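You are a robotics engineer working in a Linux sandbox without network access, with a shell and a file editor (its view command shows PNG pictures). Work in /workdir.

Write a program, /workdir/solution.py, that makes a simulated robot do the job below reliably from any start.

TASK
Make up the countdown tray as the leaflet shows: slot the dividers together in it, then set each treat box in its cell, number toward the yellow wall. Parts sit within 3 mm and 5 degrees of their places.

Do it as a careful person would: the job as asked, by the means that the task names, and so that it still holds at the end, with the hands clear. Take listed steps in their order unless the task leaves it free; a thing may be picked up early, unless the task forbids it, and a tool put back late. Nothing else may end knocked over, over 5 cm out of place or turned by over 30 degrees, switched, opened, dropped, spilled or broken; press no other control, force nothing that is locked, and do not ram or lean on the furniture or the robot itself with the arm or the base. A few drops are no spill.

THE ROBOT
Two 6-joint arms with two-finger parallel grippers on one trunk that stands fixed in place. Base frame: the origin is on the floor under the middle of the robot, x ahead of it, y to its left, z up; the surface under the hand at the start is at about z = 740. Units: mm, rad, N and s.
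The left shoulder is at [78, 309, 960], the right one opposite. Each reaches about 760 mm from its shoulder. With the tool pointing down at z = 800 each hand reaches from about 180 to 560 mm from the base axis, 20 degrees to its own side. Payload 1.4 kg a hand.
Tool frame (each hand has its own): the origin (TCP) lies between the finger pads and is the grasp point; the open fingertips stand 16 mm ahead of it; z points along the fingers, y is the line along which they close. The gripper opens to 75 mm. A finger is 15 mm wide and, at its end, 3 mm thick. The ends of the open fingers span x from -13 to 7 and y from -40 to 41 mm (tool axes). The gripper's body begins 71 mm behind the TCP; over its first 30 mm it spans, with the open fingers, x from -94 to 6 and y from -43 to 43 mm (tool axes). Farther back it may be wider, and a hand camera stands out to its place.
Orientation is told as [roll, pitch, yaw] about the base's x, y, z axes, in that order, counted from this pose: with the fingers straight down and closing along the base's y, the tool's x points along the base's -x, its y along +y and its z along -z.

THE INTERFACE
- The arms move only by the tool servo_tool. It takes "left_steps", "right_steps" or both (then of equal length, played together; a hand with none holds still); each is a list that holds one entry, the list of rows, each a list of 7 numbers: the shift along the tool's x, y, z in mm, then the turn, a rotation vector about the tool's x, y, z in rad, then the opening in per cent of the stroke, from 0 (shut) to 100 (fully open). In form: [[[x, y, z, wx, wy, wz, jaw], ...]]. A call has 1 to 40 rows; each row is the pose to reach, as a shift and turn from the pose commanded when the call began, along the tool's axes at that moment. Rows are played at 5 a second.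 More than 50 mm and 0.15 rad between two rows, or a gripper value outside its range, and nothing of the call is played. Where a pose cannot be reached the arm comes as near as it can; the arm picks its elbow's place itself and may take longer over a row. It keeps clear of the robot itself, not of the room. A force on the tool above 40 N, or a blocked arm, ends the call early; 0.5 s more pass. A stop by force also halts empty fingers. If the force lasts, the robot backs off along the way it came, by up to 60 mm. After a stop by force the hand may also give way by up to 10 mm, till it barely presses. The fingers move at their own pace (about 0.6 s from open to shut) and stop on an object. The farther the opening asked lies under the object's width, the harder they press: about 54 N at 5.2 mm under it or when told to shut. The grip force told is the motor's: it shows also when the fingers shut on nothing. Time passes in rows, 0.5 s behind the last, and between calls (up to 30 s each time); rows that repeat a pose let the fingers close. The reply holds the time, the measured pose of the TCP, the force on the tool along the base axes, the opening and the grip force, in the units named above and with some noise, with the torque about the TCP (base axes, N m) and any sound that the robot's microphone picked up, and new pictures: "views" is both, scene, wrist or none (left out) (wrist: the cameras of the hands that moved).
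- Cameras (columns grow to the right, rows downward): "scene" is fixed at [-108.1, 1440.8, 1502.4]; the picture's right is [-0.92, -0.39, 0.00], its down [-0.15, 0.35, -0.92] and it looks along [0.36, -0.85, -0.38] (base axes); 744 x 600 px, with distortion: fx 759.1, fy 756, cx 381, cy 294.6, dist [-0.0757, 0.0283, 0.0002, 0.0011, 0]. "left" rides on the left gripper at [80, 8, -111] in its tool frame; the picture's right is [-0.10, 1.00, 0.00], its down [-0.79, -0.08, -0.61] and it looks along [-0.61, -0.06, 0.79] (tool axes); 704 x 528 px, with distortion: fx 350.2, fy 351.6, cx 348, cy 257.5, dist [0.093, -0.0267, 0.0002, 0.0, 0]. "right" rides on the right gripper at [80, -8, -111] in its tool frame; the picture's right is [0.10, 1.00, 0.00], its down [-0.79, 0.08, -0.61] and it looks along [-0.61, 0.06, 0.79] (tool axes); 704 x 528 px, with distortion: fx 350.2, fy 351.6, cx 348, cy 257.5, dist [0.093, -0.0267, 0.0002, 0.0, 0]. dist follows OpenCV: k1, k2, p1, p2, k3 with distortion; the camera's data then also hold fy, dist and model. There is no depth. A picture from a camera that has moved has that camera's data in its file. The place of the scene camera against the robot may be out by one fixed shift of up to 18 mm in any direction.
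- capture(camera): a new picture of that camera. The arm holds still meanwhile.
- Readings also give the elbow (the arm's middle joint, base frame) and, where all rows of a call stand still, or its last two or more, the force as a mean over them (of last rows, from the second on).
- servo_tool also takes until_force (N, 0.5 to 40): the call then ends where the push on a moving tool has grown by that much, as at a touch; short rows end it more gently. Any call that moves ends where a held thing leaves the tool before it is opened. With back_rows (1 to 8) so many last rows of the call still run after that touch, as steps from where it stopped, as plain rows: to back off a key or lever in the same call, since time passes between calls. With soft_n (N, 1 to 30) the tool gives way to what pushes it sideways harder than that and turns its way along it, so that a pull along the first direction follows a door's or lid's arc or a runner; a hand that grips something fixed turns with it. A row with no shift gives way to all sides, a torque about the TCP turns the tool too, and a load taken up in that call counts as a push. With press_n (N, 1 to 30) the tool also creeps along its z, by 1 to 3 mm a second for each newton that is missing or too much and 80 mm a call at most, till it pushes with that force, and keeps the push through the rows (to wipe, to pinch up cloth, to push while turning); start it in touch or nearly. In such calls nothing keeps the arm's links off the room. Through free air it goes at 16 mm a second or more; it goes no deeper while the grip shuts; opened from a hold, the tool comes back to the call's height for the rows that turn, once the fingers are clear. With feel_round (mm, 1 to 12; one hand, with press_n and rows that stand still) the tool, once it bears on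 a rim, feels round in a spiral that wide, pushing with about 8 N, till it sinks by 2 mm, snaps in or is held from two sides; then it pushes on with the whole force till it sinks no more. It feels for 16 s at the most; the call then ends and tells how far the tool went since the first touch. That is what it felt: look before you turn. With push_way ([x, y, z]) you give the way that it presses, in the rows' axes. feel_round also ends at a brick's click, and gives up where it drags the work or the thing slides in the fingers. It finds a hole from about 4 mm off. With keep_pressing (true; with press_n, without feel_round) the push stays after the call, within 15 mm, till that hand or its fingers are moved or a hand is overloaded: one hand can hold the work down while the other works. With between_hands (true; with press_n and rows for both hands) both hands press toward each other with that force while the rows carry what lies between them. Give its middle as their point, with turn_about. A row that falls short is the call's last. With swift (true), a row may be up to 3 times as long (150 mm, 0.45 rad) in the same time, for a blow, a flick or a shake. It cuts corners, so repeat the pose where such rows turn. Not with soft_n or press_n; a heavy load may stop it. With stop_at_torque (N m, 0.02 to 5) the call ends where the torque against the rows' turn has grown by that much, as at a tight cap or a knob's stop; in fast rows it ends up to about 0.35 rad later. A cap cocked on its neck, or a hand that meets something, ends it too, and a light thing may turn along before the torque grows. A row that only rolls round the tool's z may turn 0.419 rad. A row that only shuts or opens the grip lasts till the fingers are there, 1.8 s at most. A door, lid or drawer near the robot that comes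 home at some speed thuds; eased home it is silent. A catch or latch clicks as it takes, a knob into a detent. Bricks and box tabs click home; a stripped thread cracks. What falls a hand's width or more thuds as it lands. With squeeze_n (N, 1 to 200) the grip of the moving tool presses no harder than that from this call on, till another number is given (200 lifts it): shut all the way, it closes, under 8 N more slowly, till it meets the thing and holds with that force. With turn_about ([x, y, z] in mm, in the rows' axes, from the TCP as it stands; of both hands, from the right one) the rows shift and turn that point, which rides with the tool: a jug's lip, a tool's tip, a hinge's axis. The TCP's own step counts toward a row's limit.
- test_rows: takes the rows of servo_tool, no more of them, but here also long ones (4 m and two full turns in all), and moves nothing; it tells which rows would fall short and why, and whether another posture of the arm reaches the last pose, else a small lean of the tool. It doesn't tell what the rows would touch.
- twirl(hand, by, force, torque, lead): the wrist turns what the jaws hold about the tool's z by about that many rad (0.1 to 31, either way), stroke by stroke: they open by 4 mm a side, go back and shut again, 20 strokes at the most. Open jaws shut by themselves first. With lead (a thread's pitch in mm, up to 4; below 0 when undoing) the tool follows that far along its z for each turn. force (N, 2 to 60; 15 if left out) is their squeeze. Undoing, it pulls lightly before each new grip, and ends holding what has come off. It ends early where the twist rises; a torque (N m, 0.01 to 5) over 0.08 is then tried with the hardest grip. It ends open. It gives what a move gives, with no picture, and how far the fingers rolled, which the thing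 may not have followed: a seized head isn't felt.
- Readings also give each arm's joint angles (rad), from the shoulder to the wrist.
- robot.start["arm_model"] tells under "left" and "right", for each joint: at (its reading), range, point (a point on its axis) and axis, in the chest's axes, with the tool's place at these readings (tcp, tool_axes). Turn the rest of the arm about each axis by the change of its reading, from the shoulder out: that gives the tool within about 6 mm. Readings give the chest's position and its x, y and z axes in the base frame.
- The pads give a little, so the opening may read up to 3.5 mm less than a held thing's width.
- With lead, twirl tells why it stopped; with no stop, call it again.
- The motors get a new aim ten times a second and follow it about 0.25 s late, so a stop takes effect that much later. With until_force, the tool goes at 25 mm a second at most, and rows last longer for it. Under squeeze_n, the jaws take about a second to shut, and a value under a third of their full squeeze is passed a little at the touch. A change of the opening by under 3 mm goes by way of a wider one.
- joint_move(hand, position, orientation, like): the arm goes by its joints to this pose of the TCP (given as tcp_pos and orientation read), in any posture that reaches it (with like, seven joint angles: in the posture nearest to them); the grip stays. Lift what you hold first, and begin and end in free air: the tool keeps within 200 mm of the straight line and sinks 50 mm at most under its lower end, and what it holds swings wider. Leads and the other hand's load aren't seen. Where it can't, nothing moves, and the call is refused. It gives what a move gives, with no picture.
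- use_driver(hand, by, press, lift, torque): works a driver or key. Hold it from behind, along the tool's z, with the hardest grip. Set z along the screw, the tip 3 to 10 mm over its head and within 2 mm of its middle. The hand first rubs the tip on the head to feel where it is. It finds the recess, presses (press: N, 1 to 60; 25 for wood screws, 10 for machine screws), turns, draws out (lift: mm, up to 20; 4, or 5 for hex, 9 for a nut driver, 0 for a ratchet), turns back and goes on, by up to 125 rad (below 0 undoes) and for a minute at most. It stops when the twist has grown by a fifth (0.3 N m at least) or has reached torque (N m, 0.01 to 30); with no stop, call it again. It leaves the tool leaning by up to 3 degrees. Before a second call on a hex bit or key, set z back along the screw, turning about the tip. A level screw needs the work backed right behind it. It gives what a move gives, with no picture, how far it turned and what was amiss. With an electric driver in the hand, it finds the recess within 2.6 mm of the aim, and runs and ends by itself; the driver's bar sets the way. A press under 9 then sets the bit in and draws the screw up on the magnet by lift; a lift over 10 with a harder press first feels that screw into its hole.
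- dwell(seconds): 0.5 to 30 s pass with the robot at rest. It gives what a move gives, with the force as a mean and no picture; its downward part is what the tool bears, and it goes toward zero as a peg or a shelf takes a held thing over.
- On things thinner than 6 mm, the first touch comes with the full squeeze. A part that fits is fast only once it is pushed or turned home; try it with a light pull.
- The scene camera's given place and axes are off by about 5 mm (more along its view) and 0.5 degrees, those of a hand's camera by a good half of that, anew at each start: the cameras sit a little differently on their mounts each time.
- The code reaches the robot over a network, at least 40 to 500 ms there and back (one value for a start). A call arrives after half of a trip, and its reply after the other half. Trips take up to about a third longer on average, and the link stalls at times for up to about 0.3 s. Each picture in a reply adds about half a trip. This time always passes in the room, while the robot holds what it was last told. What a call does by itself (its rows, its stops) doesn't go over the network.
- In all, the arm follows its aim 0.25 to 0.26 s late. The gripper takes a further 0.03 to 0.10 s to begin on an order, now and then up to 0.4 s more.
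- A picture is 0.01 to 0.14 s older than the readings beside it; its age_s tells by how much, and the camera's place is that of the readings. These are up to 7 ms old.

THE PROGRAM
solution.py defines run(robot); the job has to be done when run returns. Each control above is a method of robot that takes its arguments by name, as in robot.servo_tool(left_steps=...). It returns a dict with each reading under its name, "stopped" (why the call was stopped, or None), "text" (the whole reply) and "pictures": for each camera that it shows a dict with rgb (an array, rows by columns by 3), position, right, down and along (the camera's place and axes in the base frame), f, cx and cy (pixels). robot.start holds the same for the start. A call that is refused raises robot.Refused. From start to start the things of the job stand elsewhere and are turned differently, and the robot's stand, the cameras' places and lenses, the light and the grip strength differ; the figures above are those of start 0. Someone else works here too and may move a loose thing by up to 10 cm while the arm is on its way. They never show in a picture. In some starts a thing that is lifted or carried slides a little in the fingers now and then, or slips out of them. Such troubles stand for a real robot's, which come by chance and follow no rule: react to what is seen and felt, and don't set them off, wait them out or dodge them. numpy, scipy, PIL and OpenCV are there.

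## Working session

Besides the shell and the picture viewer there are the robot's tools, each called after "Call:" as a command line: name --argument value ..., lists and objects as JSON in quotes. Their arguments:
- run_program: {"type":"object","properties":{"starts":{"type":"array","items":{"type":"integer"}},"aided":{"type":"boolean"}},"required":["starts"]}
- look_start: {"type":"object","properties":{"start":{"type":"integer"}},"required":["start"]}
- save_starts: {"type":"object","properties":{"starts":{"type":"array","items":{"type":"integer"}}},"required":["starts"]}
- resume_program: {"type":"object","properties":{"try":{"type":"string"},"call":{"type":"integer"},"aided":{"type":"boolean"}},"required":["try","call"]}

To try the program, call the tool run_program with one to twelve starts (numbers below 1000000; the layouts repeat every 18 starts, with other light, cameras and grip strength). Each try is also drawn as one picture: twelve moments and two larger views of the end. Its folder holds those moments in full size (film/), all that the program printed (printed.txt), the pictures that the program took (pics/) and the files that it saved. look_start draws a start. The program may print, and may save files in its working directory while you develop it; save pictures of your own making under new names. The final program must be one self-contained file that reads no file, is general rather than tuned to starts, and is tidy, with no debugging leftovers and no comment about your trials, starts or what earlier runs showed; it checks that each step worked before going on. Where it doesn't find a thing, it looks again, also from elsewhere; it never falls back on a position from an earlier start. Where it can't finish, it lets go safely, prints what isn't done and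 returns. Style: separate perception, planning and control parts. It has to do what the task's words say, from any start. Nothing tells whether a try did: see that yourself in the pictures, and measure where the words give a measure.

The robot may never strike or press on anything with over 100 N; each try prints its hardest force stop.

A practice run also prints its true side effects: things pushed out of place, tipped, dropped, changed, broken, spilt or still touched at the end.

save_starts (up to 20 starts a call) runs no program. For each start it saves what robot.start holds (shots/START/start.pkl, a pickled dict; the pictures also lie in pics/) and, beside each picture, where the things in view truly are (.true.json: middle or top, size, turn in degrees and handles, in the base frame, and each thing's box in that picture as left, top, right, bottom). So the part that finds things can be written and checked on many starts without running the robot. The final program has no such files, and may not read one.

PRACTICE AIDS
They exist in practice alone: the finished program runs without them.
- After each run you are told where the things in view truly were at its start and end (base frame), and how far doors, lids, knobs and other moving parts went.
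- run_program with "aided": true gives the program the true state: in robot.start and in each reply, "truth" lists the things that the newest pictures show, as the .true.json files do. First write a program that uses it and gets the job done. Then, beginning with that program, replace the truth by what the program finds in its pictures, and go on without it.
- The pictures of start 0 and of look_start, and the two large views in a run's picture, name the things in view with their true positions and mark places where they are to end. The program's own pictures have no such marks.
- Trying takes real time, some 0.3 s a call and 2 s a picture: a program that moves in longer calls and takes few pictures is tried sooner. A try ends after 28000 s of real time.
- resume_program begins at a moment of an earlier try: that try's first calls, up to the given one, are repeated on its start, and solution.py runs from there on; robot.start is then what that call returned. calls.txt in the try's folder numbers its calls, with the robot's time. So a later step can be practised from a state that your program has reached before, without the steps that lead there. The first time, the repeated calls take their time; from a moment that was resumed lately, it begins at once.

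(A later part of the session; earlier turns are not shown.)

View /workdir/runs/002_start9/pics/000_scene.png

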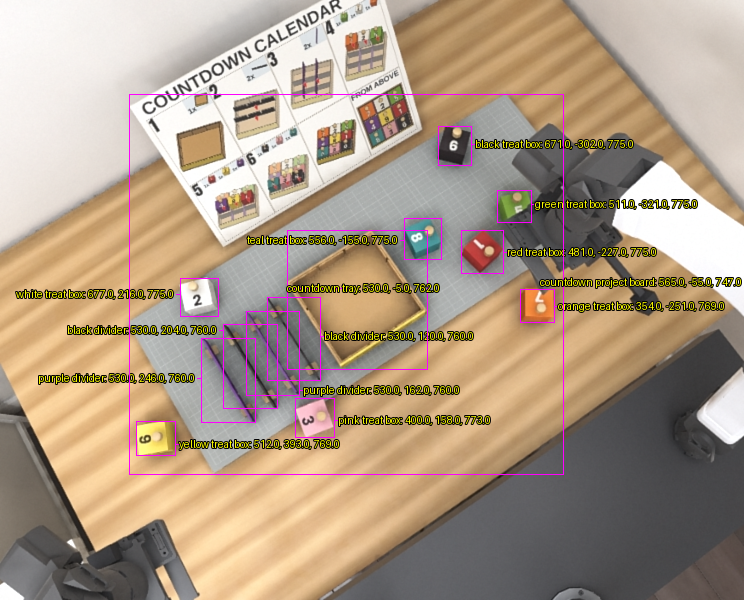

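```bash
cd /workdir; cat > dev/base.py <<'E'
import numpy as np, pickle, math
from scipy.spatial.transform import Rotation as Rot
DOWN=np.diag([-1.,1,-1])
def rpy2R(o): return Rot.from_euler('xyz',o).as_matrix()@DOWN
def T(R,p):
    M=np.eye(4);M[:3,:3]=R;M[:3,3]=p;return M
def inv(M): return T(M[:3,:3].T,-M[:3,:3].T@M[:3,3])
def tool(r,h): return T(rpy2R(r[h+'_orientation']),r[h+'_tcp_pos'])
def cam(p): return T(np.array([p['right'],p['down'],p['along']]).T,p['position'])
def rv(v): return Rot.from_rotvec(v).as_matrix()
def logR(R): return Rot.from_matrix(R).as_rotvec()
def pose(p,yaw=0,pitch=0,roll=0):
    # pitch>0: fingers point forward (away from the camera side)
    return T(rv([0,0,math.radians(yaw)])@rv([0,-math.radians(pitch),0])@rv([math.radians(roll),0,0])@DOWN,p)
class R:
    def __init__(s,robot):
        s.r=robot;s.last=robot.start;s.log=[('start',{},robot.start)]
        s.cmd={h:tool(robot.start,h) for h in('left','right')};s.jaw={'left':100,'right':100}
    def call(s,name,**k):
        r=getattr(s.r,name)(**k);s.log.append((name,k,dict(r),{h:s.cmd[h].copy() for h in s.cmd}))
        if 'left_tcp_pos' in r: s.last=r
        return r
    def move(s,h,goal,jaw=None,v=30,w=0.12,hold=0,**k):
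        if jaw is None: jaw=s.jaw[h]
        s.jaw[h]=jaw
        while True:
            D=inv(s.cmd[h])@goal;d=D[:3,3];a=logR(D[:3,:3])
            n=max(1,int(math.ceil(max(np.linalg.norm(d)/v,np.linalg.norm(a)/w))))
            m=min(n,40-hold)
            rows=[[*map(float,d*i/n),*map(float,a*i/n),jaw] for i in range(1,m+1)]
            rows+=[rows[-1]]*hold
            s.cmd[h]=s.cmd[h]@T(rv(a*m/n),d*m/n)
            r=s.call('servo_tool',**{h+'_steps':[rows]},**k)
            if m==n or r['stopped']: return r
    def err(s,h):
        M=tool(s.last,h);return (M[:3,3]-s.cmd[h][:3,3]).round(1),np.degrees(logR(M[:3,:3]@s.cmd[h][:3,:3].T)).round(2)
    def snap(s,h): return s.call('capture',camera=h)
    def save(s): pickle.dump(s.log,open('log.pkl','wb'))
E
cat dev/base.py > solution.py; cat >> solution.py <<'E'
def run(robot):
    import os,time
    print(os.getcwd(), os.listdir('.'), os.cpu_count())
    a=R(robot);h='left'
    print(robot.start.get('truth'))
    try:
        views=[((400,300,900),0,0),((450,280,850),0,0),((430,95,900),0,0),((450,95,850),-20,0),((500,95,830),-20,10),((480,95,830),-90,0),((480,140,880),-90,0),((430,95,820),-45,0),((450,60,810),0,10),((480,200,830),-90,25),((430,250,900),60,0)]
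        for p,y,t in views:
            r=a.move(h,pose(p,y,t),hold=2)
            print(p,y,t,a.err(h),r['stopped'],r['left_ft_force'],r['left_joint angles'])
            r=a.snap(h)
        print(r['text']); print(r.keys())
        a.move(h,pose((450,200,880),0,0),hold=2)
        for ax in range(3):
            for st in [1]*6+[-1]*10:
                g=a.cmd[h].copy();g[ax,3]+=st
                r=a.move(h,g)
                print(ax,st,r['t'],r['left_tcp_pos'],r['left_orientation'],a.err(h),r['left_ft_force'])
        for j in [50,20,4,0]:
            a.move(h,a.cmd[h],jaw=j);r=a.snap(h);print(a.last['left_finger_gap'])
    finally:
        a.save()
E
```

```text
(no output)
```

Call:
run_program --starts '[15]' --aided true

```text
start 15: the program ran to its end; ended at 89 s after 79 calls; force stops 0; side effects: none; picture: runs/003_start15/film.png
truly, at the start (base frame, mm): black divider middle [480.0, 220.0, 760.0], turned 0.0 degrees; purple divider middle [480.0, 262.0, 760.0], turned 0.0 degrees; black divider middle [480.0, 304.0, 760.0], turned 0.0 degrees; purple divider middle [480.0, 346.0, 760.0], turned 0.0 degrees; orange treat box middle [639.0, -297.0, 775.0], turned -173.0 degrees; white treat box middle [336.0, 155.0, 772.0], turned -14.0 degrees; green treat box middle [463.0, -195.0, 775.0], turned -47.0 degrees; purple treat box middle [373.0, -376.0, 772.0], turned -90.0 degrees; yellow treat box middle [507.0, 518.0, 769.0], turned 61.0 degrees; red treat box middle [585.0, -427.0, 769.0], turned 102.0 degrees; teal treat box middle [547.0, -127.0, 775.0], turned 66.0 degrees; pink treat box middle [641.0, 139.0, 775.0], turned 0.0 degrees; black treat box middle [437.0, -334.0, 775.0], turned -102.0 degrees
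truly, at the end (base frame, mm): black divider middle [480.0, 220.0, 760.0], turned 0.0 degrees; purple divider middle [480.0, 262.0, 760.0], turned 0.0 degrees; black divider middle [480.0, 304.0, 760.0], turned 0.0 degrees; purple divider middle [480.0, 346.0, 760.0], turned 0.0 degrees; orange treat box middle [639.0, -297.0, 775.0], turned -173.0 degrees; white treat box middle [336.0, 155.0, 772.0], turned -14.0 degrees; green treat box middle [463.0, -195.0, 775.0], turned -47.0 degrees; purple treat box middle [373.0, -376.0, 772.0], turned -90.0 degrees; yellow treat box middle [507.0, 518.0, 769.0], turned 61.0 degrees; red treat box middle [585.0, -427.0, 769.0], turned 102.0 degrees; teal treat box middle [547.0, -127.0, 775.0], turned 66.0 degrees; pink treat box middle [641.0, 139.0, 775.0], turned 0.0 degrees; black treat box middle [437.0, -334.0, 775.0], turned -102.0 degrees; countdown tray middle [480.0, 95.0, 762.0], turned -90.0 degrees; countdown project board middle [515.0, 45.0, 747.0], turned -90.0 degrees; countdown leaflet middle [784.0, 63.0, 873.0], turned -90.0 degrees
(array([-0.9,  3. , -1.2]), array([ 0.12,  0.23, -0.23])) [-1.6, -0.6, 0.5]
1 -1 65.0 [445.5, 199.4, 879.9] [0.0, 0.002, -0.003] (array([-0.5,  1.4, -0.1]), array([ 0.  ,  0.11, -0.17])) [-0.9, 0.8, -0.1]
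1 -1 66.0 [445.5, 199.4, 879.9] [0.0, 0.002, -0.003] (array([-0.5,  2.4, -0.1]), array([ 0.  ,  0.11, -0.17])) [-2.0, 0.9, -0.1]
1 -1 67.0 [445.7, 197.4, 880.9] [0.0, -0.002, -0.004] (array([-0.3,  1.4,  0.9]), array([-0.  , -0.11, -0.23])) [-3.0, 1.7, -0.5]
2 1 68.0 [446.6, 197.7, 881.8] [0.0, -0.003, -0.004] (array([0.6, 1.7, 0.8]), array([-0.  , -0.17, -0.23])) [-1.9, 1.3, 0.4]
2 1 69.0 [446.5, 197.5, 881.8] [0.0, -0.003, -0.004] (array([ 0.5,  1.5, -0.2]), array([-0.  , -0.17, -0.23])) [-1.7, 0.3, 0.3]
2 1 69.9 [446.3, 197.0, 882.7] [0.0, -0.002, -0.004] (array([ 0.3,  1. , -0.3]), array([-0.  , -0.11, -0.23])) [-2.6, 0.8, 0.7]
2 1 70.8 [446.4, 197.2, 882.8] [0.0, -0.002, -0.004] (array([ 0.4,  1.2, -1.2]), array([-0.  , -0.11, -0.23])) [-0.3, 0.3, 1.0]
2 1 71.8 [445.3, 197.7, 883.3] [0.0, 0.002, -0.004] (array([-0.7,  1.7, -1.7]), array([ 0.  ,  0.11, -0.23])) [-3.5, 1.6, -1.3]
2 1 72.7 [445.9, 197.3, 884.7] [0.0, 0.0, -0.004] (array([-0.1,  1.3, -1.3]), array([ 0.  ,  0.  , -0.23])) [-1.9, 0.3, -0.9]
2 -1 73.6 [446.2, 197.6, 884.7] [0.0, 0.0, -0.004] (array([ 0.2,  1.6, -0.3]), array([ 0.  ,  0.  , -0.23])) [-0.4, -1.0, 0.3]
2 -1 74.6 [446.4, 197.4, 884.7] [0.0, -0.002, -0.004] (array([0.4, 1.4, 0.7]), array([-0.  , -0.11, -0.23])) [1.0, 0.5, 0.0]
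2 -1 75.5 [446.4, 197.4, 884.0] [0.0, -0.002, -0.004] (array([0.4, 1.4, 1. ]), array([-0.  , -0.11, -0.23])) [1.0, 0.0, 0.6]
2 -1 76.4 [446.3, 197.4, 883.7] [0.0, 0.0, -0.004] (array([0.3, 1.4, 1.7]), array([ 0.  ,  0.  , -0.23])) [-1.0, 0.7, -0.1]
2 -1 77.4 [446.5, 197.0, 883.8] [0.0, -0.002, -0.004] (array([0.5, 1. , 2.8]), array([-0.  , -0.11, -0.23])) [0.8, 0.0, 0.5]
2 -1 78.3 [446.5, 196.6, 883.3] [0.0, -0.003, -0.004] (array([0.5, 0.6, 3.3]), array([-0.  , -0.17, -0.23])) [-1.6, 0.5, 0.7]
2 -1 79.3 [446.2, 196.5, 882.2] [0.0, -0.003, -0.004] (array([0.2, 0.5, 3.2]), array([-0.  , -0.17, -0.23])) [6.8, -0.3, 0.8]
2 -1 80.3 [446.2, 196.7, 881.8] [0.0, -0.002, -0.004] (array([0.2, 0.7, 3.8]), array([-0.  , -0.11, -0.23])) [-0.1, 0.2, 0.1]
2 -1 81.2 [446.6, 196.5, 881.3] [0.0, -0.003, -0.004] (array([0.6, 0.5, 4.3]), array([-0.  , -0.17, -0.23])) [-0.3, 0.1, 1.0]
2 -1 82.2 [446.4, 196.6, 880.2] [0.0, -0.003, -0.004] (array([0.4, 0.6, 4.2]), array([-0.  , -0.17, -0.23])) [0.1, 0.7, 1.0]
38.0
15.1
4.1
0.0
```

```bash
cd /workdir; ls runs/003_start15 runs/003_start15/pics; cut -c1-330 runs/003_start15/printed.txt | head -70; head -20 runs/003_start15/calls.txt | cut -c1-200
```

```text
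runs/003_start15:
calls.txt
film
film.png
log.pkl
pics
printed.txt
solution.py

runs/003_start15/pics:
000_left.json
000_left.png
000_right.json
000_right.png
000_scene.json
000_scene.png
002_left.json
002_left.png
004_left.json
004_left.png
007_left.json
007_left.png
009_left.json
009_left.png
011_left.json
011_left.png
014_left.json
014_left.png
016_left.json
016_left.png
019_left.json
019_left.png
021_left.json
021_left.png
024_left.json
024_left.png
027_left.json
027_left.png
086_left.json
086_left.png
089_left.json
089_left.png
091_left.json
091_left.png
093_left.json
093_left.png
/workdir/runs/003_start15 ['.link', 'solution.py', 'printed.txt', 'pics'] 2
[{'name': 'black divider', 'centre': [480.0, 220.0, 760.0], 'size': [161.0, 3.0, 28.0], 'yaw': 0.0, 'tilt': 0, 'foot_top_z': [746.0, 774.0]}, {'name': 'purple divider', 'centre': [480.0, 262.0, 760.0], 'size': [161.0, 3.0, 28.0], 'yaw': 0.0, 'tilt': 0, 'foot_top_z': [746.0, 774.0]}, {'name': 'black divider', 'centre': [480.0, 30
(400, 300, 900) 0 0 (array([-2.9,  3.2,  2.6]), array([0.17, 0.17, 0.11])) None [-2.5, -1.0, -0.3] [-0.007, 0.454, 0.0, 1.576, 1.117, 1.574, -0.007]
(450, 280, 850) 0 0 (array([-1.5,  2.1,  3.2]), array([ 0.11,  0.11, -0.  ])) None [-2.5, -0.2, 0.9] [0.042, 0.702, 0.0, 1.382, 1.059, 1.573, 0.042]
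(430, 95, 900) 0 0 (array([0.5, 3.2, 1.8]), array([-0.4 , -0.11, -0.11])) None [-4.4, 2.2, -1.5] [0.45, 0.791, 0.0, 1.033, 1.312, 1.566, 0.449]
(450, 95, 850) -20 0 (array([-1.1,  4.9,  2.8]), array([0.1 , 0.27, 0.52])) None [-3.6, 2.5, 0.1] [0.463, 0.929, 0.0, 0.983, 1.236, 1.569, 0.122]
(500, 95, 830) -20 10 (array([-1.1, -2.8,  3.8]), array([-0.41, -0.31,  0.07])) None [-0.5, -0.2, 0.5] [0.438, 0.955, 0.0, 0.993, 1.014, 1.581, 0.089]
(480, 95, 830) -90 0 (array([ 0. ,  1. , -3.6]), array([-0.12,  0.29,  0.27])) None [2.7, -1.3, 0.3] [0.532, 0.983, 0.0, 0.988, 1.175, 1.567, -1.035]
(480, 140, 880) -90 0 (array([ 0.1, -3.4, -3.3]), array([-0.17,  0.  , -0.13])) None [4.8, -2.8, -0.1] [0.457, 0.84, 0.0, 1.047, 1.251, 1.569, -1.115]
(430, 95, 820) -45 0 (array([ 3.1, -0.7,  1.7]), array([-0.04, -0.04, -0.09])) None [3.3, -1.5, 0.3] [0.529, 0.885, 0.0, 1.189, 1.068, 1.571, -0.257]
(450, 60, 810) 0 10 (array([-0.2,  0.3, -1. ]), array([-0.11,  0.49, -0.02])) None [1.9, -1.0, -0.3] [0.532, 0.864, 0.0, 1.262, 0.873, 1.653, 0.527]
(480, 200, 830) -90 25 (array([ 0.5, -0.1,  1.1]), array([ 0.19, -0.42,  0.07])) None [-3.1, 0.1, 0.1] [0.166, 0.67, 0.0, 1.517, 0.869, 1.145, -1.386]
(430, 250, 900) 60 0 (array([-1.6, -1. , -2.9]), array([-0.3 ,  0.51, -0.59])) None [-0.2, -0.7, -1.6] [0.031, 0.501, 0.0, 1.527, 1.122, 1.566, 1.068]
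taken
dict_keys(['stopped', 'text', 'taken', 'truth', 'pictures'])
0 1 37.6 [450.6, 200.9, 881.7] [0.0, -0.001, 0.004] (array([-0.4,  0.9,  1.7]), array([ 0.  , -0.06,  0.23])) [-0.6, 0.4, -0.3]
0 1 38.6 [450.5, 201.1, 881.0] [0.0, 0.0, 0.004] (array([-1.5,  1.1,  1. ]), array([0.  , 0.  , 0.23])) [-2.0, 0.6, -0.9]
0 1 39.5 [452.3, 200.4, 881.3] [0.0, -0.001, 0.004] (array([-0.7,  0.4,  1.3]), array([ 0.  , -0.06,  0.23])) [-3.0, 1.2, -1.0]
0 1 40.5 [454.2, 200.4, 881.5] [0.0, -0.003, 0.002] (array([0.2, 0.4, 1.5]), array([ 0.  , -0.17,  0.11])) [-3.8, 0.0, -1.1]
0 1 41.4 [454.5, 201.2, 880.5] [0.0, -0.001, 0.004] (array([-0.5,  1.2,  0.5]), array([ 0.  , -0.06,  0.23])) [-9.7, 2.0, -0.3]
0 1 42.4 [455.9, 200.8, 880.0] [0.0, -0.003, 0.0] (array([-0.1,  0.8,  0. ]), array([ 0.  , -0.17,  0.  ])) [-3.1, 0.3, -0.2]
0 -1 43.4 [456.0, 200.0, 880.4] [0.0, -0.003, 0.0] (array([1. , 0. , 0.4]), array([ 0.  , -0.17,  0.  ])) [0.8, 0.3, 0.5]
0 -1 44.3 [456.0, 200.0, 880.3] [0.0, -0.003, 0.0] (array([2. , 0. , 0.3]), array([ 0.  , -0.17,  0.  ])) [1.8, 1.3, 0.0]
0 -1 45.2 [453.5, 201.1, 878.2] [0.002, 0.003, 0.0] (array([ 0.5,  1.1, -1.8]), array([ 0.11,  0.17, -0.  ])) [7.9, -2.0, 1.1]
0 -1 46.2 [451.6, 200.6, 877.3] [0.002, 0.009, -0.002] (array([-0.4,  0.6, -2.7]), array([ 0.12,  0.52, -0.12])) [1.9, -0.4, 0.1]
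0 -1 47.2 [450.5, 200.9, 877.2] [0.002, 0.009, -0.002] (array([-0.5,  0.9, -2.8]), array([ 0.12,  0.52, -0.12])) [4.4, -0.1, 0.3]
0 -1 48.1 [449.2, 201.4, 877.6] [0.002, 0.007, 0.0] (array([-0.8,  1.4, -2.4]), array([ 0.11,  0.4 , -0.  ])) [6.7, -1.8, 0.9]
0 -1 49.0 [448.6, 201.1, 878.3] [0.002, 0.009, -0.002] (array([-0.4,  1.1, -1.7]), array([ 0.12,  0.52, -0.12])) [2.3, 0.5, 0.9]
0 -1 50.0 [448.1, 201.3, 878.3] [0.002, 0.009, -0.002] (array([ 0.1,  1.3, -1.7]), array([ 0.12,  0.52, -0.12])) [2.0, -0.4, -0.9]
0 -1 50.9 [446.0, 201.1, 878.4] [0.002, 0.009, -0.003] (array([-1. ,  1.1, -1.6]), array([ 0.12,  0.52, -0.17])) [2.4, -0.8, 0.7]
0 -1 51.9 [445.1, 201.2, 878.4] [0.002, 0.01, -0.003] (array([-0.9,  1.2, -1.6]), array([ 0.12,  0.57, -0.17])) [2.3, 0.3, 0.6]
1 1 52.8 [445.0, 201.1, 878.4] [0.002, 0.01, -0.003] (array([-1. ,  0.1, -1.6]), array([ 0.12,  0.57, -0.17])) [5.1, -1.4, 1.3]
1 1 53.7 [445.5, 203.7, 878.2] [0.003, 0.01, 0.0] (array([-0.5,  1.7, -1.8]), array([ 0.17,  0.57, -0.  ])) [1.3, -0.2, 0.3]
1 1 54.6 [444.7, 203.5, 877.2] [0.003, 0.01, -0.002] (array([-1.3,  0.5, -2.8]), array([ 0.17,  0.57, -0.12])) [2.3, -0.8, 0.4]
1 1 55.6 [444.3, 203.8, 878.2] [0.002, 0.009, -0.002] (array([-1.7, -0.2, -1.8]), array([ 0.12,  0.52, -0.12])) [3.0, -1.3, -0.2]
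1 1 56.5 [444.0, 204.0, 878.1] [0.002, 0.009, -0.002] (array([-2. , -1. , -1.9]), array([ 0.12,  0.52, -0.12])) [2.4, -0.7, 0.2]
1 1 57.4 [443.9, 204.3, 877.8] [0.001, 0.009, -0.005] (array([-2.1, -1.7, -2.2]), array([ 0.06,  0.52, -0.29])) [7.6, -1.2, 0.4]
1 -1 58.4 [444.1, 205.4, 877.7] [0.004, 0.011, -0.002] (array([-1.9,  0.4, -2.3]), array([ 0.23,  0.63, -0.12])) [1.0, -0.1, -0.7]
1 -1 59.3 [444.0, 204.3, 877.9] [0.002, 0.009, -0.003] (array([-2. ,  0.3, -2.1]), array([ 0.12,  0.52, -0.17])) [3.3, -1.1, 0.2]
1 -1 60.3 [443.9, 203.7, 877.7] [0.002, 0.009, -0.003] (array([-2.1,  0.7, -2.3]), array([ 0.12,  0.52, -0.17])) [1.4, -0.4, -0.4]
1 -1 61.2 [444.3, 203.5, 878.0] [0.001, 0.007, -0.003] (array([-1.7,  1.5, -2. ]), array([ 0.06,  0.4 , -0.17])) [-0.7, 1.0, -0.3]
1 -1 62.2 [444.6, 203.1, 877.9] [0.001, 0.007, -0.003] (array([-1.4,  2.1, -2.1]), array([ 0.06,  0.4 , -0.17])) [0.9, -0.4, -0.7]
1 -1 63.1 [445.0, 202.1, 878.9] [0.002, 0.005, -0.004] (array([-1. ,  2.1, -1.1]), array([ 0.12,  0.29, -0.23])) [-1.7, -0.3, -0.9]
1 -1 64.1 [445.1, 202.0, 878.8] [0.002, 0.004, -0.004] (array([-0.9,  3. , -1.2]), array([ 0.12,  0.23, -0.23])) [-1.6, -0.6, 0.5]
1 -1 65.0 [445.5, 199.4, 879.9] [0.0, 0.002, -0.003] (array([-0.5,  1.4, -0.1]), array([ 0.  ,  0.11, -0.17])) [-0.9, 0.8, -0.1]
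1 -1 66.0 [445.5, 199.4, 879.9] [0.0, 0.002, -0.003] (array([-0.5,  2.4, -0.1]), array([ 0.  ,  0.11, -0.17])) [-2.0, 0.9, -0.1]
1 -1 67.0 [445.7, 197.4, 880.9] [0.0, -0.002, -0.004] (array([-0.3,  1.4,  0.9]), array([-0.  , -0.11, -0.23])) [-3.0, 1.7, -0.5]
2 1 68.0 [446.6, 197.7, 881.8] [0.0, -0.003, -0.004] (array([0.6, 1.7, 0.8]), array([-0.  , -0.17, -0.23])) [-1.9, 1.3, 0.4]
2 1 69.0 [446.5, 197.5, 881.8] [0.0, -0.003, -0.004] (array([ 0.5,  1.5, -0.2]), array([-0.  , -0.17, -0.23])) [-1.7, 0.3, 0.3]
2 1 69.9 [446.3, 197.0, 882.7] [0.0, -0.002, -0.004] (array([ 0.3,  1. , -0.3]), array([-0.  , -0.11, -0.23])) [-2.6, 0.8, 0.7]
2 1 70.8 [446.4, 197.2, 882.8] [0.0, -0.002, -0.004] (array([ 0.4,  1.2, -1.2]), array([-0.  , -0.11, -0.23])) [-0.3, 0.3, 1.0]
2 1 71.8 [445.3, 197.7, 883.3] [0.0, 0.002, -0.004] (array([-0.7,  1.7, -1.7]), array([ 0.  ,  0.11, -0.23])) [-3.5, 1.6, -1.3]
2 1 72.7 [445.9, 197.3, 884.7] [0.0, 0.0, -0.004] (array([-0.1,  1.3, -1.3]), array([ 0.  ,  0.  , -0.23])) [-1.9, 0.3, -0.9]
2 -1 73.6 [446.2, 197.6, 884.7] [0.0, 0.0, -0.004] (array([ 0.2,  1.6, -0.3]), array([ 0.  ,  0.  , -0.23])) [-0.4, -1.0, 0.3]
2 -1 74.6 [446.4, 197.4, 884.7] [0.0, -0.002, -0.004] (array([0.4, 1.4, 0.7]), array([-0.  , -0.11, -0.23])) [1.0, 0.5, 0.0]
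2 -1 75.5 [446.4, 197.4, 884.0] [0.0, -0.002, -0.004] (array([0.4, 1.4, 1. ]), array([-0.  , -0.11, -0.23])) [1.0, 0.0, 0.6]
2 -1 76.4 [446.3, 197.4, 883.7] [0.0, 0.0, -0.004] (array([0.3, 1.4, 1.7]), array([ 0.  ,  0.  , -0.23])) [-1.0, 0.7, -0.1]
2 -1 77.4 [446.5, 197.0, 883.8] [0.0, -0.002, -0.004] (array([0.5, 1. , 2.8]), array([-0.  , -0.11, -0.23])) [0.8, 0.0, 0.5]
2 -1 78.3 [446.5, 196.6, 883.3] [0.0, -0.003, -0.004] (array([0.5, 0.6, 3.3]), array([-0.  , -0.17, -0.23])) [-1.6, 0.5, 0.7]
2 -1 79.3 [446.2, 196.5, 882.2] [0.0, -0.003, -0.004] (array([0.2, 0.5, 3.2]), array([-0.  , -0.17, -0.23])) [6.8, -0.3, 0.8]
2 -1 80.3 [446.2, 196.7, 881.8] [0.0, -0.002, -0.004] (array([0.2, 0.7, 3.8]), array([-0.  , -0.11, -0.23])) [-0.1, 0.2, 0.1]
2 -1 81.2 [446.6, 196.5, 881.3] [0.0, -0.003, -0.004] (array([0.6, 0.5, 4.3]), array([-0.  , -0.17, -0.23])) [-0.3, 0.1, 1.0]
2 -1 82.2 [446.4, 196.6, 880.2] [0.0, -0.003, -0.004] (array([0.4, 0.6, 4.2]), array([-0.  , -0.17, -0.23])) [0.1, 0.7, 1.0]
38.0
15.1
4.1
0.0
1 2.7 s servo_tool
2 2.9 s capture
3 4.7 s servo_tool
4 5.0 s capture
5 7.6 s servo_tool
6 7.8 s capture
7 9.7 s servo_tool
8 9.9 s capture
9 11.5 s servo_tool
10 11.7 s capture
11 15.2 s servo_tool
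12 15.5 s capture
13 17.4 s servo_tool
14 17.6 s capture
15 20.3 s servo_tool
16 20.6 s capture
17 23.2 s servo_tool
18 23.4 s capture
19 27.4 s servo_tool
20 27.7 s capture
```

```bash
cd /workdir; cat > dev/mont.py <<'E'
import cv2,numpy as np,sys
def mont(ims,out,cols=3,scale=1):
    ims=[cv2.imread(i) if isinstance(i,str) else i for i in ims]
    h,w=ims[0].shape[:2]
    ims=[cv2.resize(i,(int(w*scale),int(h*scale)),interpolation=cv2.INTER_AREA if scale<1 else cv2.INTER_CUBIC) for i in ims]
    while len(ims)%cols: ims.append(np.zeros_like(ims[0]))
    cv2.imwrite(out,np.vstack([np.hstack(ims[i:i+cols]) for i in range(0,len(ims),cols)]))
if __name__=='__main__':
    mont(sys.argv[4:],sys.argv[1],int(sys.argv[2]),float(sys.argv[3]))
E
cd runs/003_start15/pics; python3 /workdir/dev/mont.py /workdir/pics/a.png 3 1 002_left.png 004_left.png 007_left.png 009_left.png 011_left.png 014_left.png 016_left.png 019_left.png 021_left.png
```

```text
(no output)
```

View /workdir/pics/a.png

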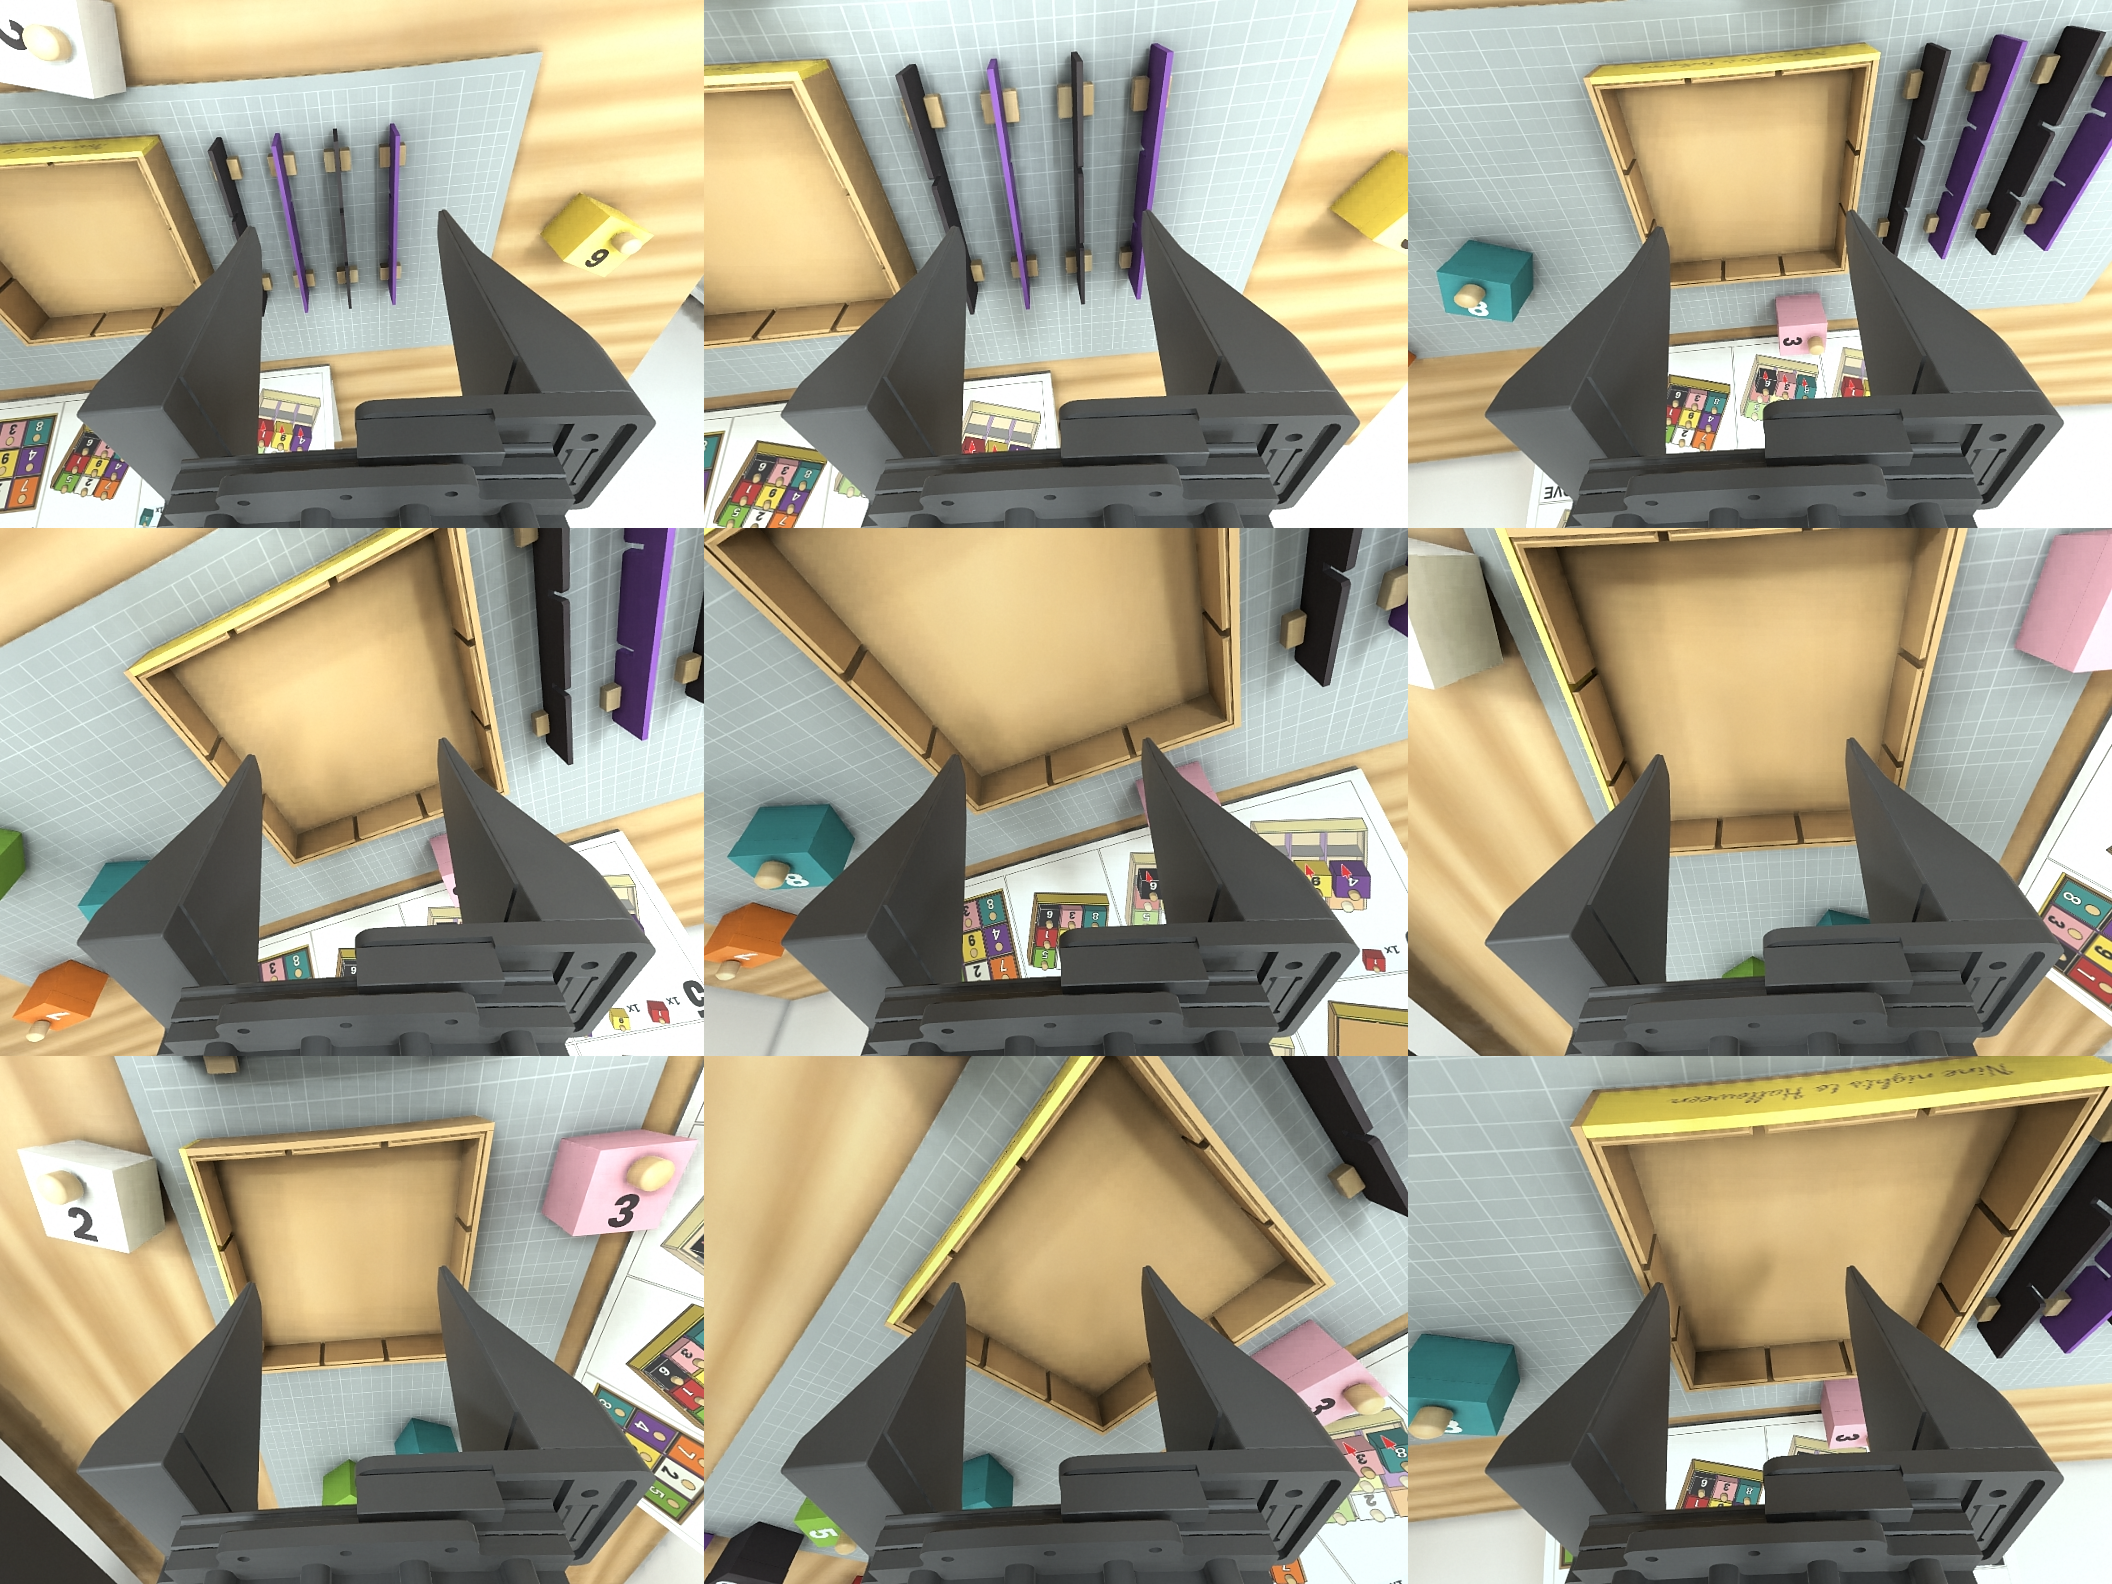

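```bash
cd /workdir/runs/003_start15/pics; python3 -c "
import cv2,sys;sys.path.insert(0,'/workdir/dev')
from mont import mont
def c(f,x,y,w=160,h=120): return cv2.imread(f)[y:y+h,x:x+w]
mont([c('014_left.png',430,60),c('014_left.png',280,240),c('021_left.png',500,30),c('021_left.png',540,130),c('011_left.png',460,20),c('009_left.png',520,20),c('024_left.png',270,0),c('021_left.png',270,280),c('004_left.png',340,40)],'/workdir/pics/a.png',3,4)"
```

```text
(no output)
```

View /workdir/pics/a.png

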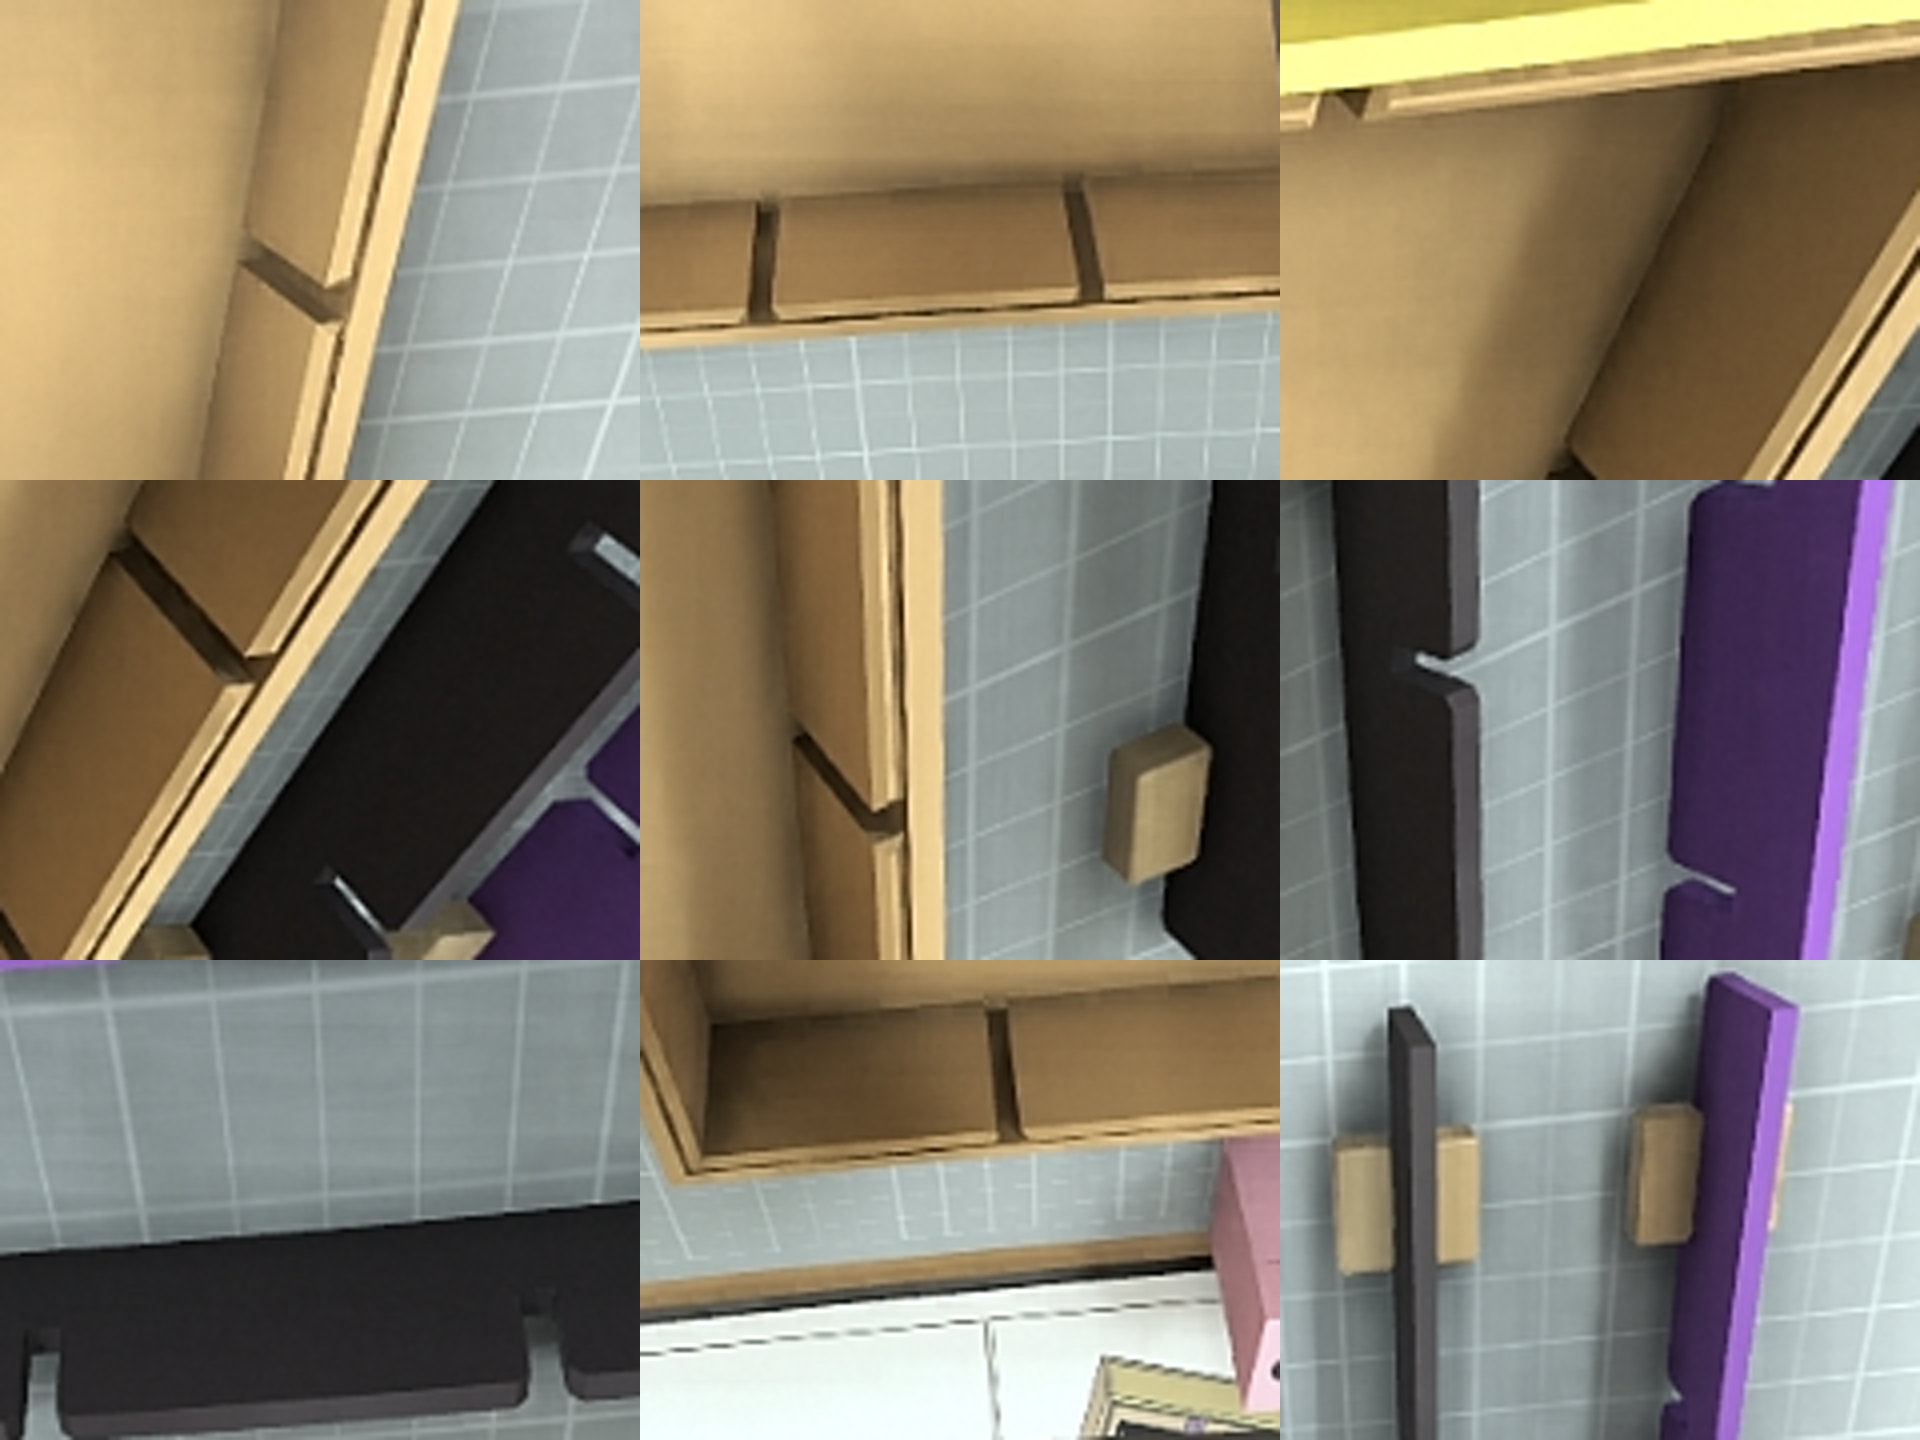

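```bash
cd /workdir; cat > dev/vis0.py <<'E'
import numpy as np,cv2,pickle,sys
sys.path.insert(0,'/workdir/dev')
from base import *
from mont import mont
np.set_printoptions(precision=3,suppress=True,linewidth=200)
K=np.array([[350.2,0,348],[0,351.6,257.5],[0,0,1]]);DIST=np.array([0.093,-0.0267,0.0002,0,0])
def proj(C,P):
    q=(np.asarray(P,float)-C[:3,3])@C[:3,:3]
    x=q[...,0]/q[...,2];y=q[...,1]/q[...,2];r2=np.minimum(x*x+y*y,3)
    k=1+DIST[0]*r2+DIST[1]*r2*r2
    return np.stack([K[0,0]*(x*k+2*DIST[2]*x*y)+K[0,2],K[1,1]*(y*k+DIST[2]*(r2+2*y*y))+K[1,2]],-1)
def ortho(img,C,o,ax,ay,w,h,res):
    X,Y=np.meshgrid(np.arange(int(w/res))*res,np.arange(int(h/res))*res)
    P=np.array(o)+X[...,None]*np.array(ax)+Y[...,None]*np.array(ay)
    uv=proj(C,P).astype(np.float32)
    return cv2.remap(img,uv[...,0],uv[...,1],cv2.INTER_CUBIC)
def pics(log):
    out=[];last=None
    for e in log:
        r=e[2]
        if 'left_tcp_pos' in r: last=r
        for c,p in (r.get('pictures') or {}).items():
            if c!='scene': out.append((c,p,last))
    return out
def pnp(P,uv):
    ok,r,t=cv2.solvePnP(np.array(P,float),np.array(uv,float),K,DIST,flags=cv2.SOLVEPNP_SQPNP)
    r,t=cv2.solvePnPRefineLM(np.array(P,float),np.array(uv,float),K,DIST,r,t)
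    return inv(T(rv(r.ravel()),t.ravel()))
E
python3 -c "
import sys;sys.path.insert(0,'dev')
from vis0 import *
L=pics(pickle.load(open('runs/003_start15/log.pkl','rb')))
c,p,r=L[2+6]
img=p['rgb'][...,::-1].copy()
C0=cam(p)
# picture 016: tray corners
P=[[-84.5,84.5,32],[84.5,84.5,32],[-84.5,-84.5,32]]
print(proj(C0,np.array(P)+[480,95,746]))
c,p,r=L[2+2];img=p['rgb'][...,::-1].copy();C0=cam(p)
P=np.array([[-84.5,-84.5,32],[-84.5,84.5,32],[84.5,84.5,32],[84.5,-84.5,32],[-84.5,84.5,0]])+[480,95,746]
print(proj(C0,P))
cv2.imwrite('pics/a.png',cv2.resize(img[0:320,150:704],None,fx=3,fy=3,interpolation=cv2.INTER_CUBIC))
"
```

```text
[[183.977  87.385]
 [504.716  50.359]
 [263.63  306.155]]
[[199.47   90.106]
 [481.775  58.272]
 [454.663 278.289]
 [267.797 291.157]
 [467.834  49.272]]
```

View /workdir/pics/a.png

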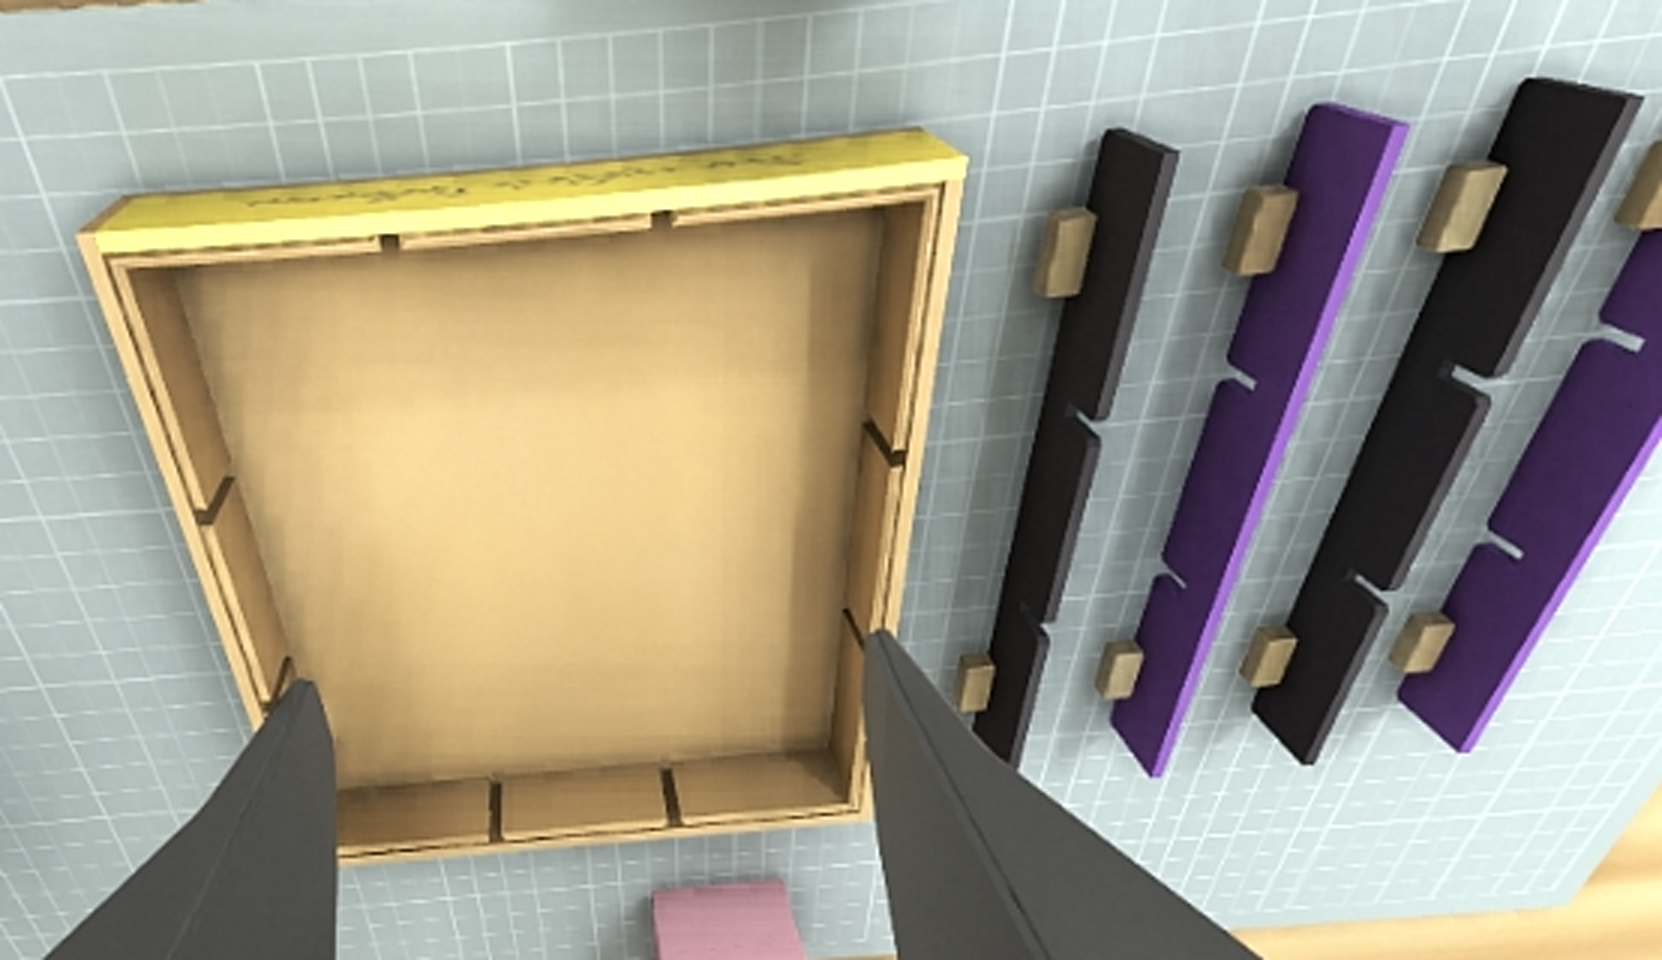

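```bash
cd /workdir; cat > dev/t1.py <<'E'
import sys;sys.path.insert(0,'dev')
from vis0 import *
L=pics(pickle.load(open('runs/003_start15/log.pkl','rb')))
c,p,r=L[2+2];img=p['rgb'][...,::-1].copy();C0=cam(p)
D=[((-84.5,-84.5,32),(80,235)),((-84.5,84.5,32),(968,158)),((-84.5,84.5,0),(920,128)),((-84.5,-84.5,0),(122,198)),((-80.5,126.5,28),(1180,150)),((-80.5,168.5,28),(1410,123)),((80.5,168.5,28),(1162,776)),((-80.5,210.5,28),(1643,95)),((80.5,210.5,28),(1314,763)),((80.5,252.5,28),(1470,751))]
P=np.array([d[0] for d in D]);uv=(np.array([d[1] for d in D])+.5)/3-.5+[150,0]
C=pnp(P,uv);print(proj(C,P)-uv)
B=T(np.eye(3),[480,95,746])
print((B@C)[:3,3]-C0[:3,3],np.degrees(logR(C[:3,:3]@C0[:3,:3].T)))
E=B@C@inv(C0)
c,p,r=L[2];img2=p['rgb'][...,::-1].copy();C2=inv(B)@E@cam(p)
o=ortho(img,C,[200,380,0],[0,-1,0],[-1,0,0],650,330,1/3)
cv2.imwrite('pics/a.png',o)
np.save('dev/C007.npy',C)
E
python3 dev/t1.py
```

```text
[[-0.814  0.317]
 [ 0.14  -0.166]
 [ 0.048 -0.258]
 [ 0.91  -0.211]
 [ 0.102  0.344]
 [-0.233 -0.096]
 [ 0.076  0.128]
 [-0.021 -0.054]
 [-0.013  0.189]
 [-0.093 -0.185]]
[-1.255 -9.506 -7.987] [ 3.549 -1.88   1.823]
```

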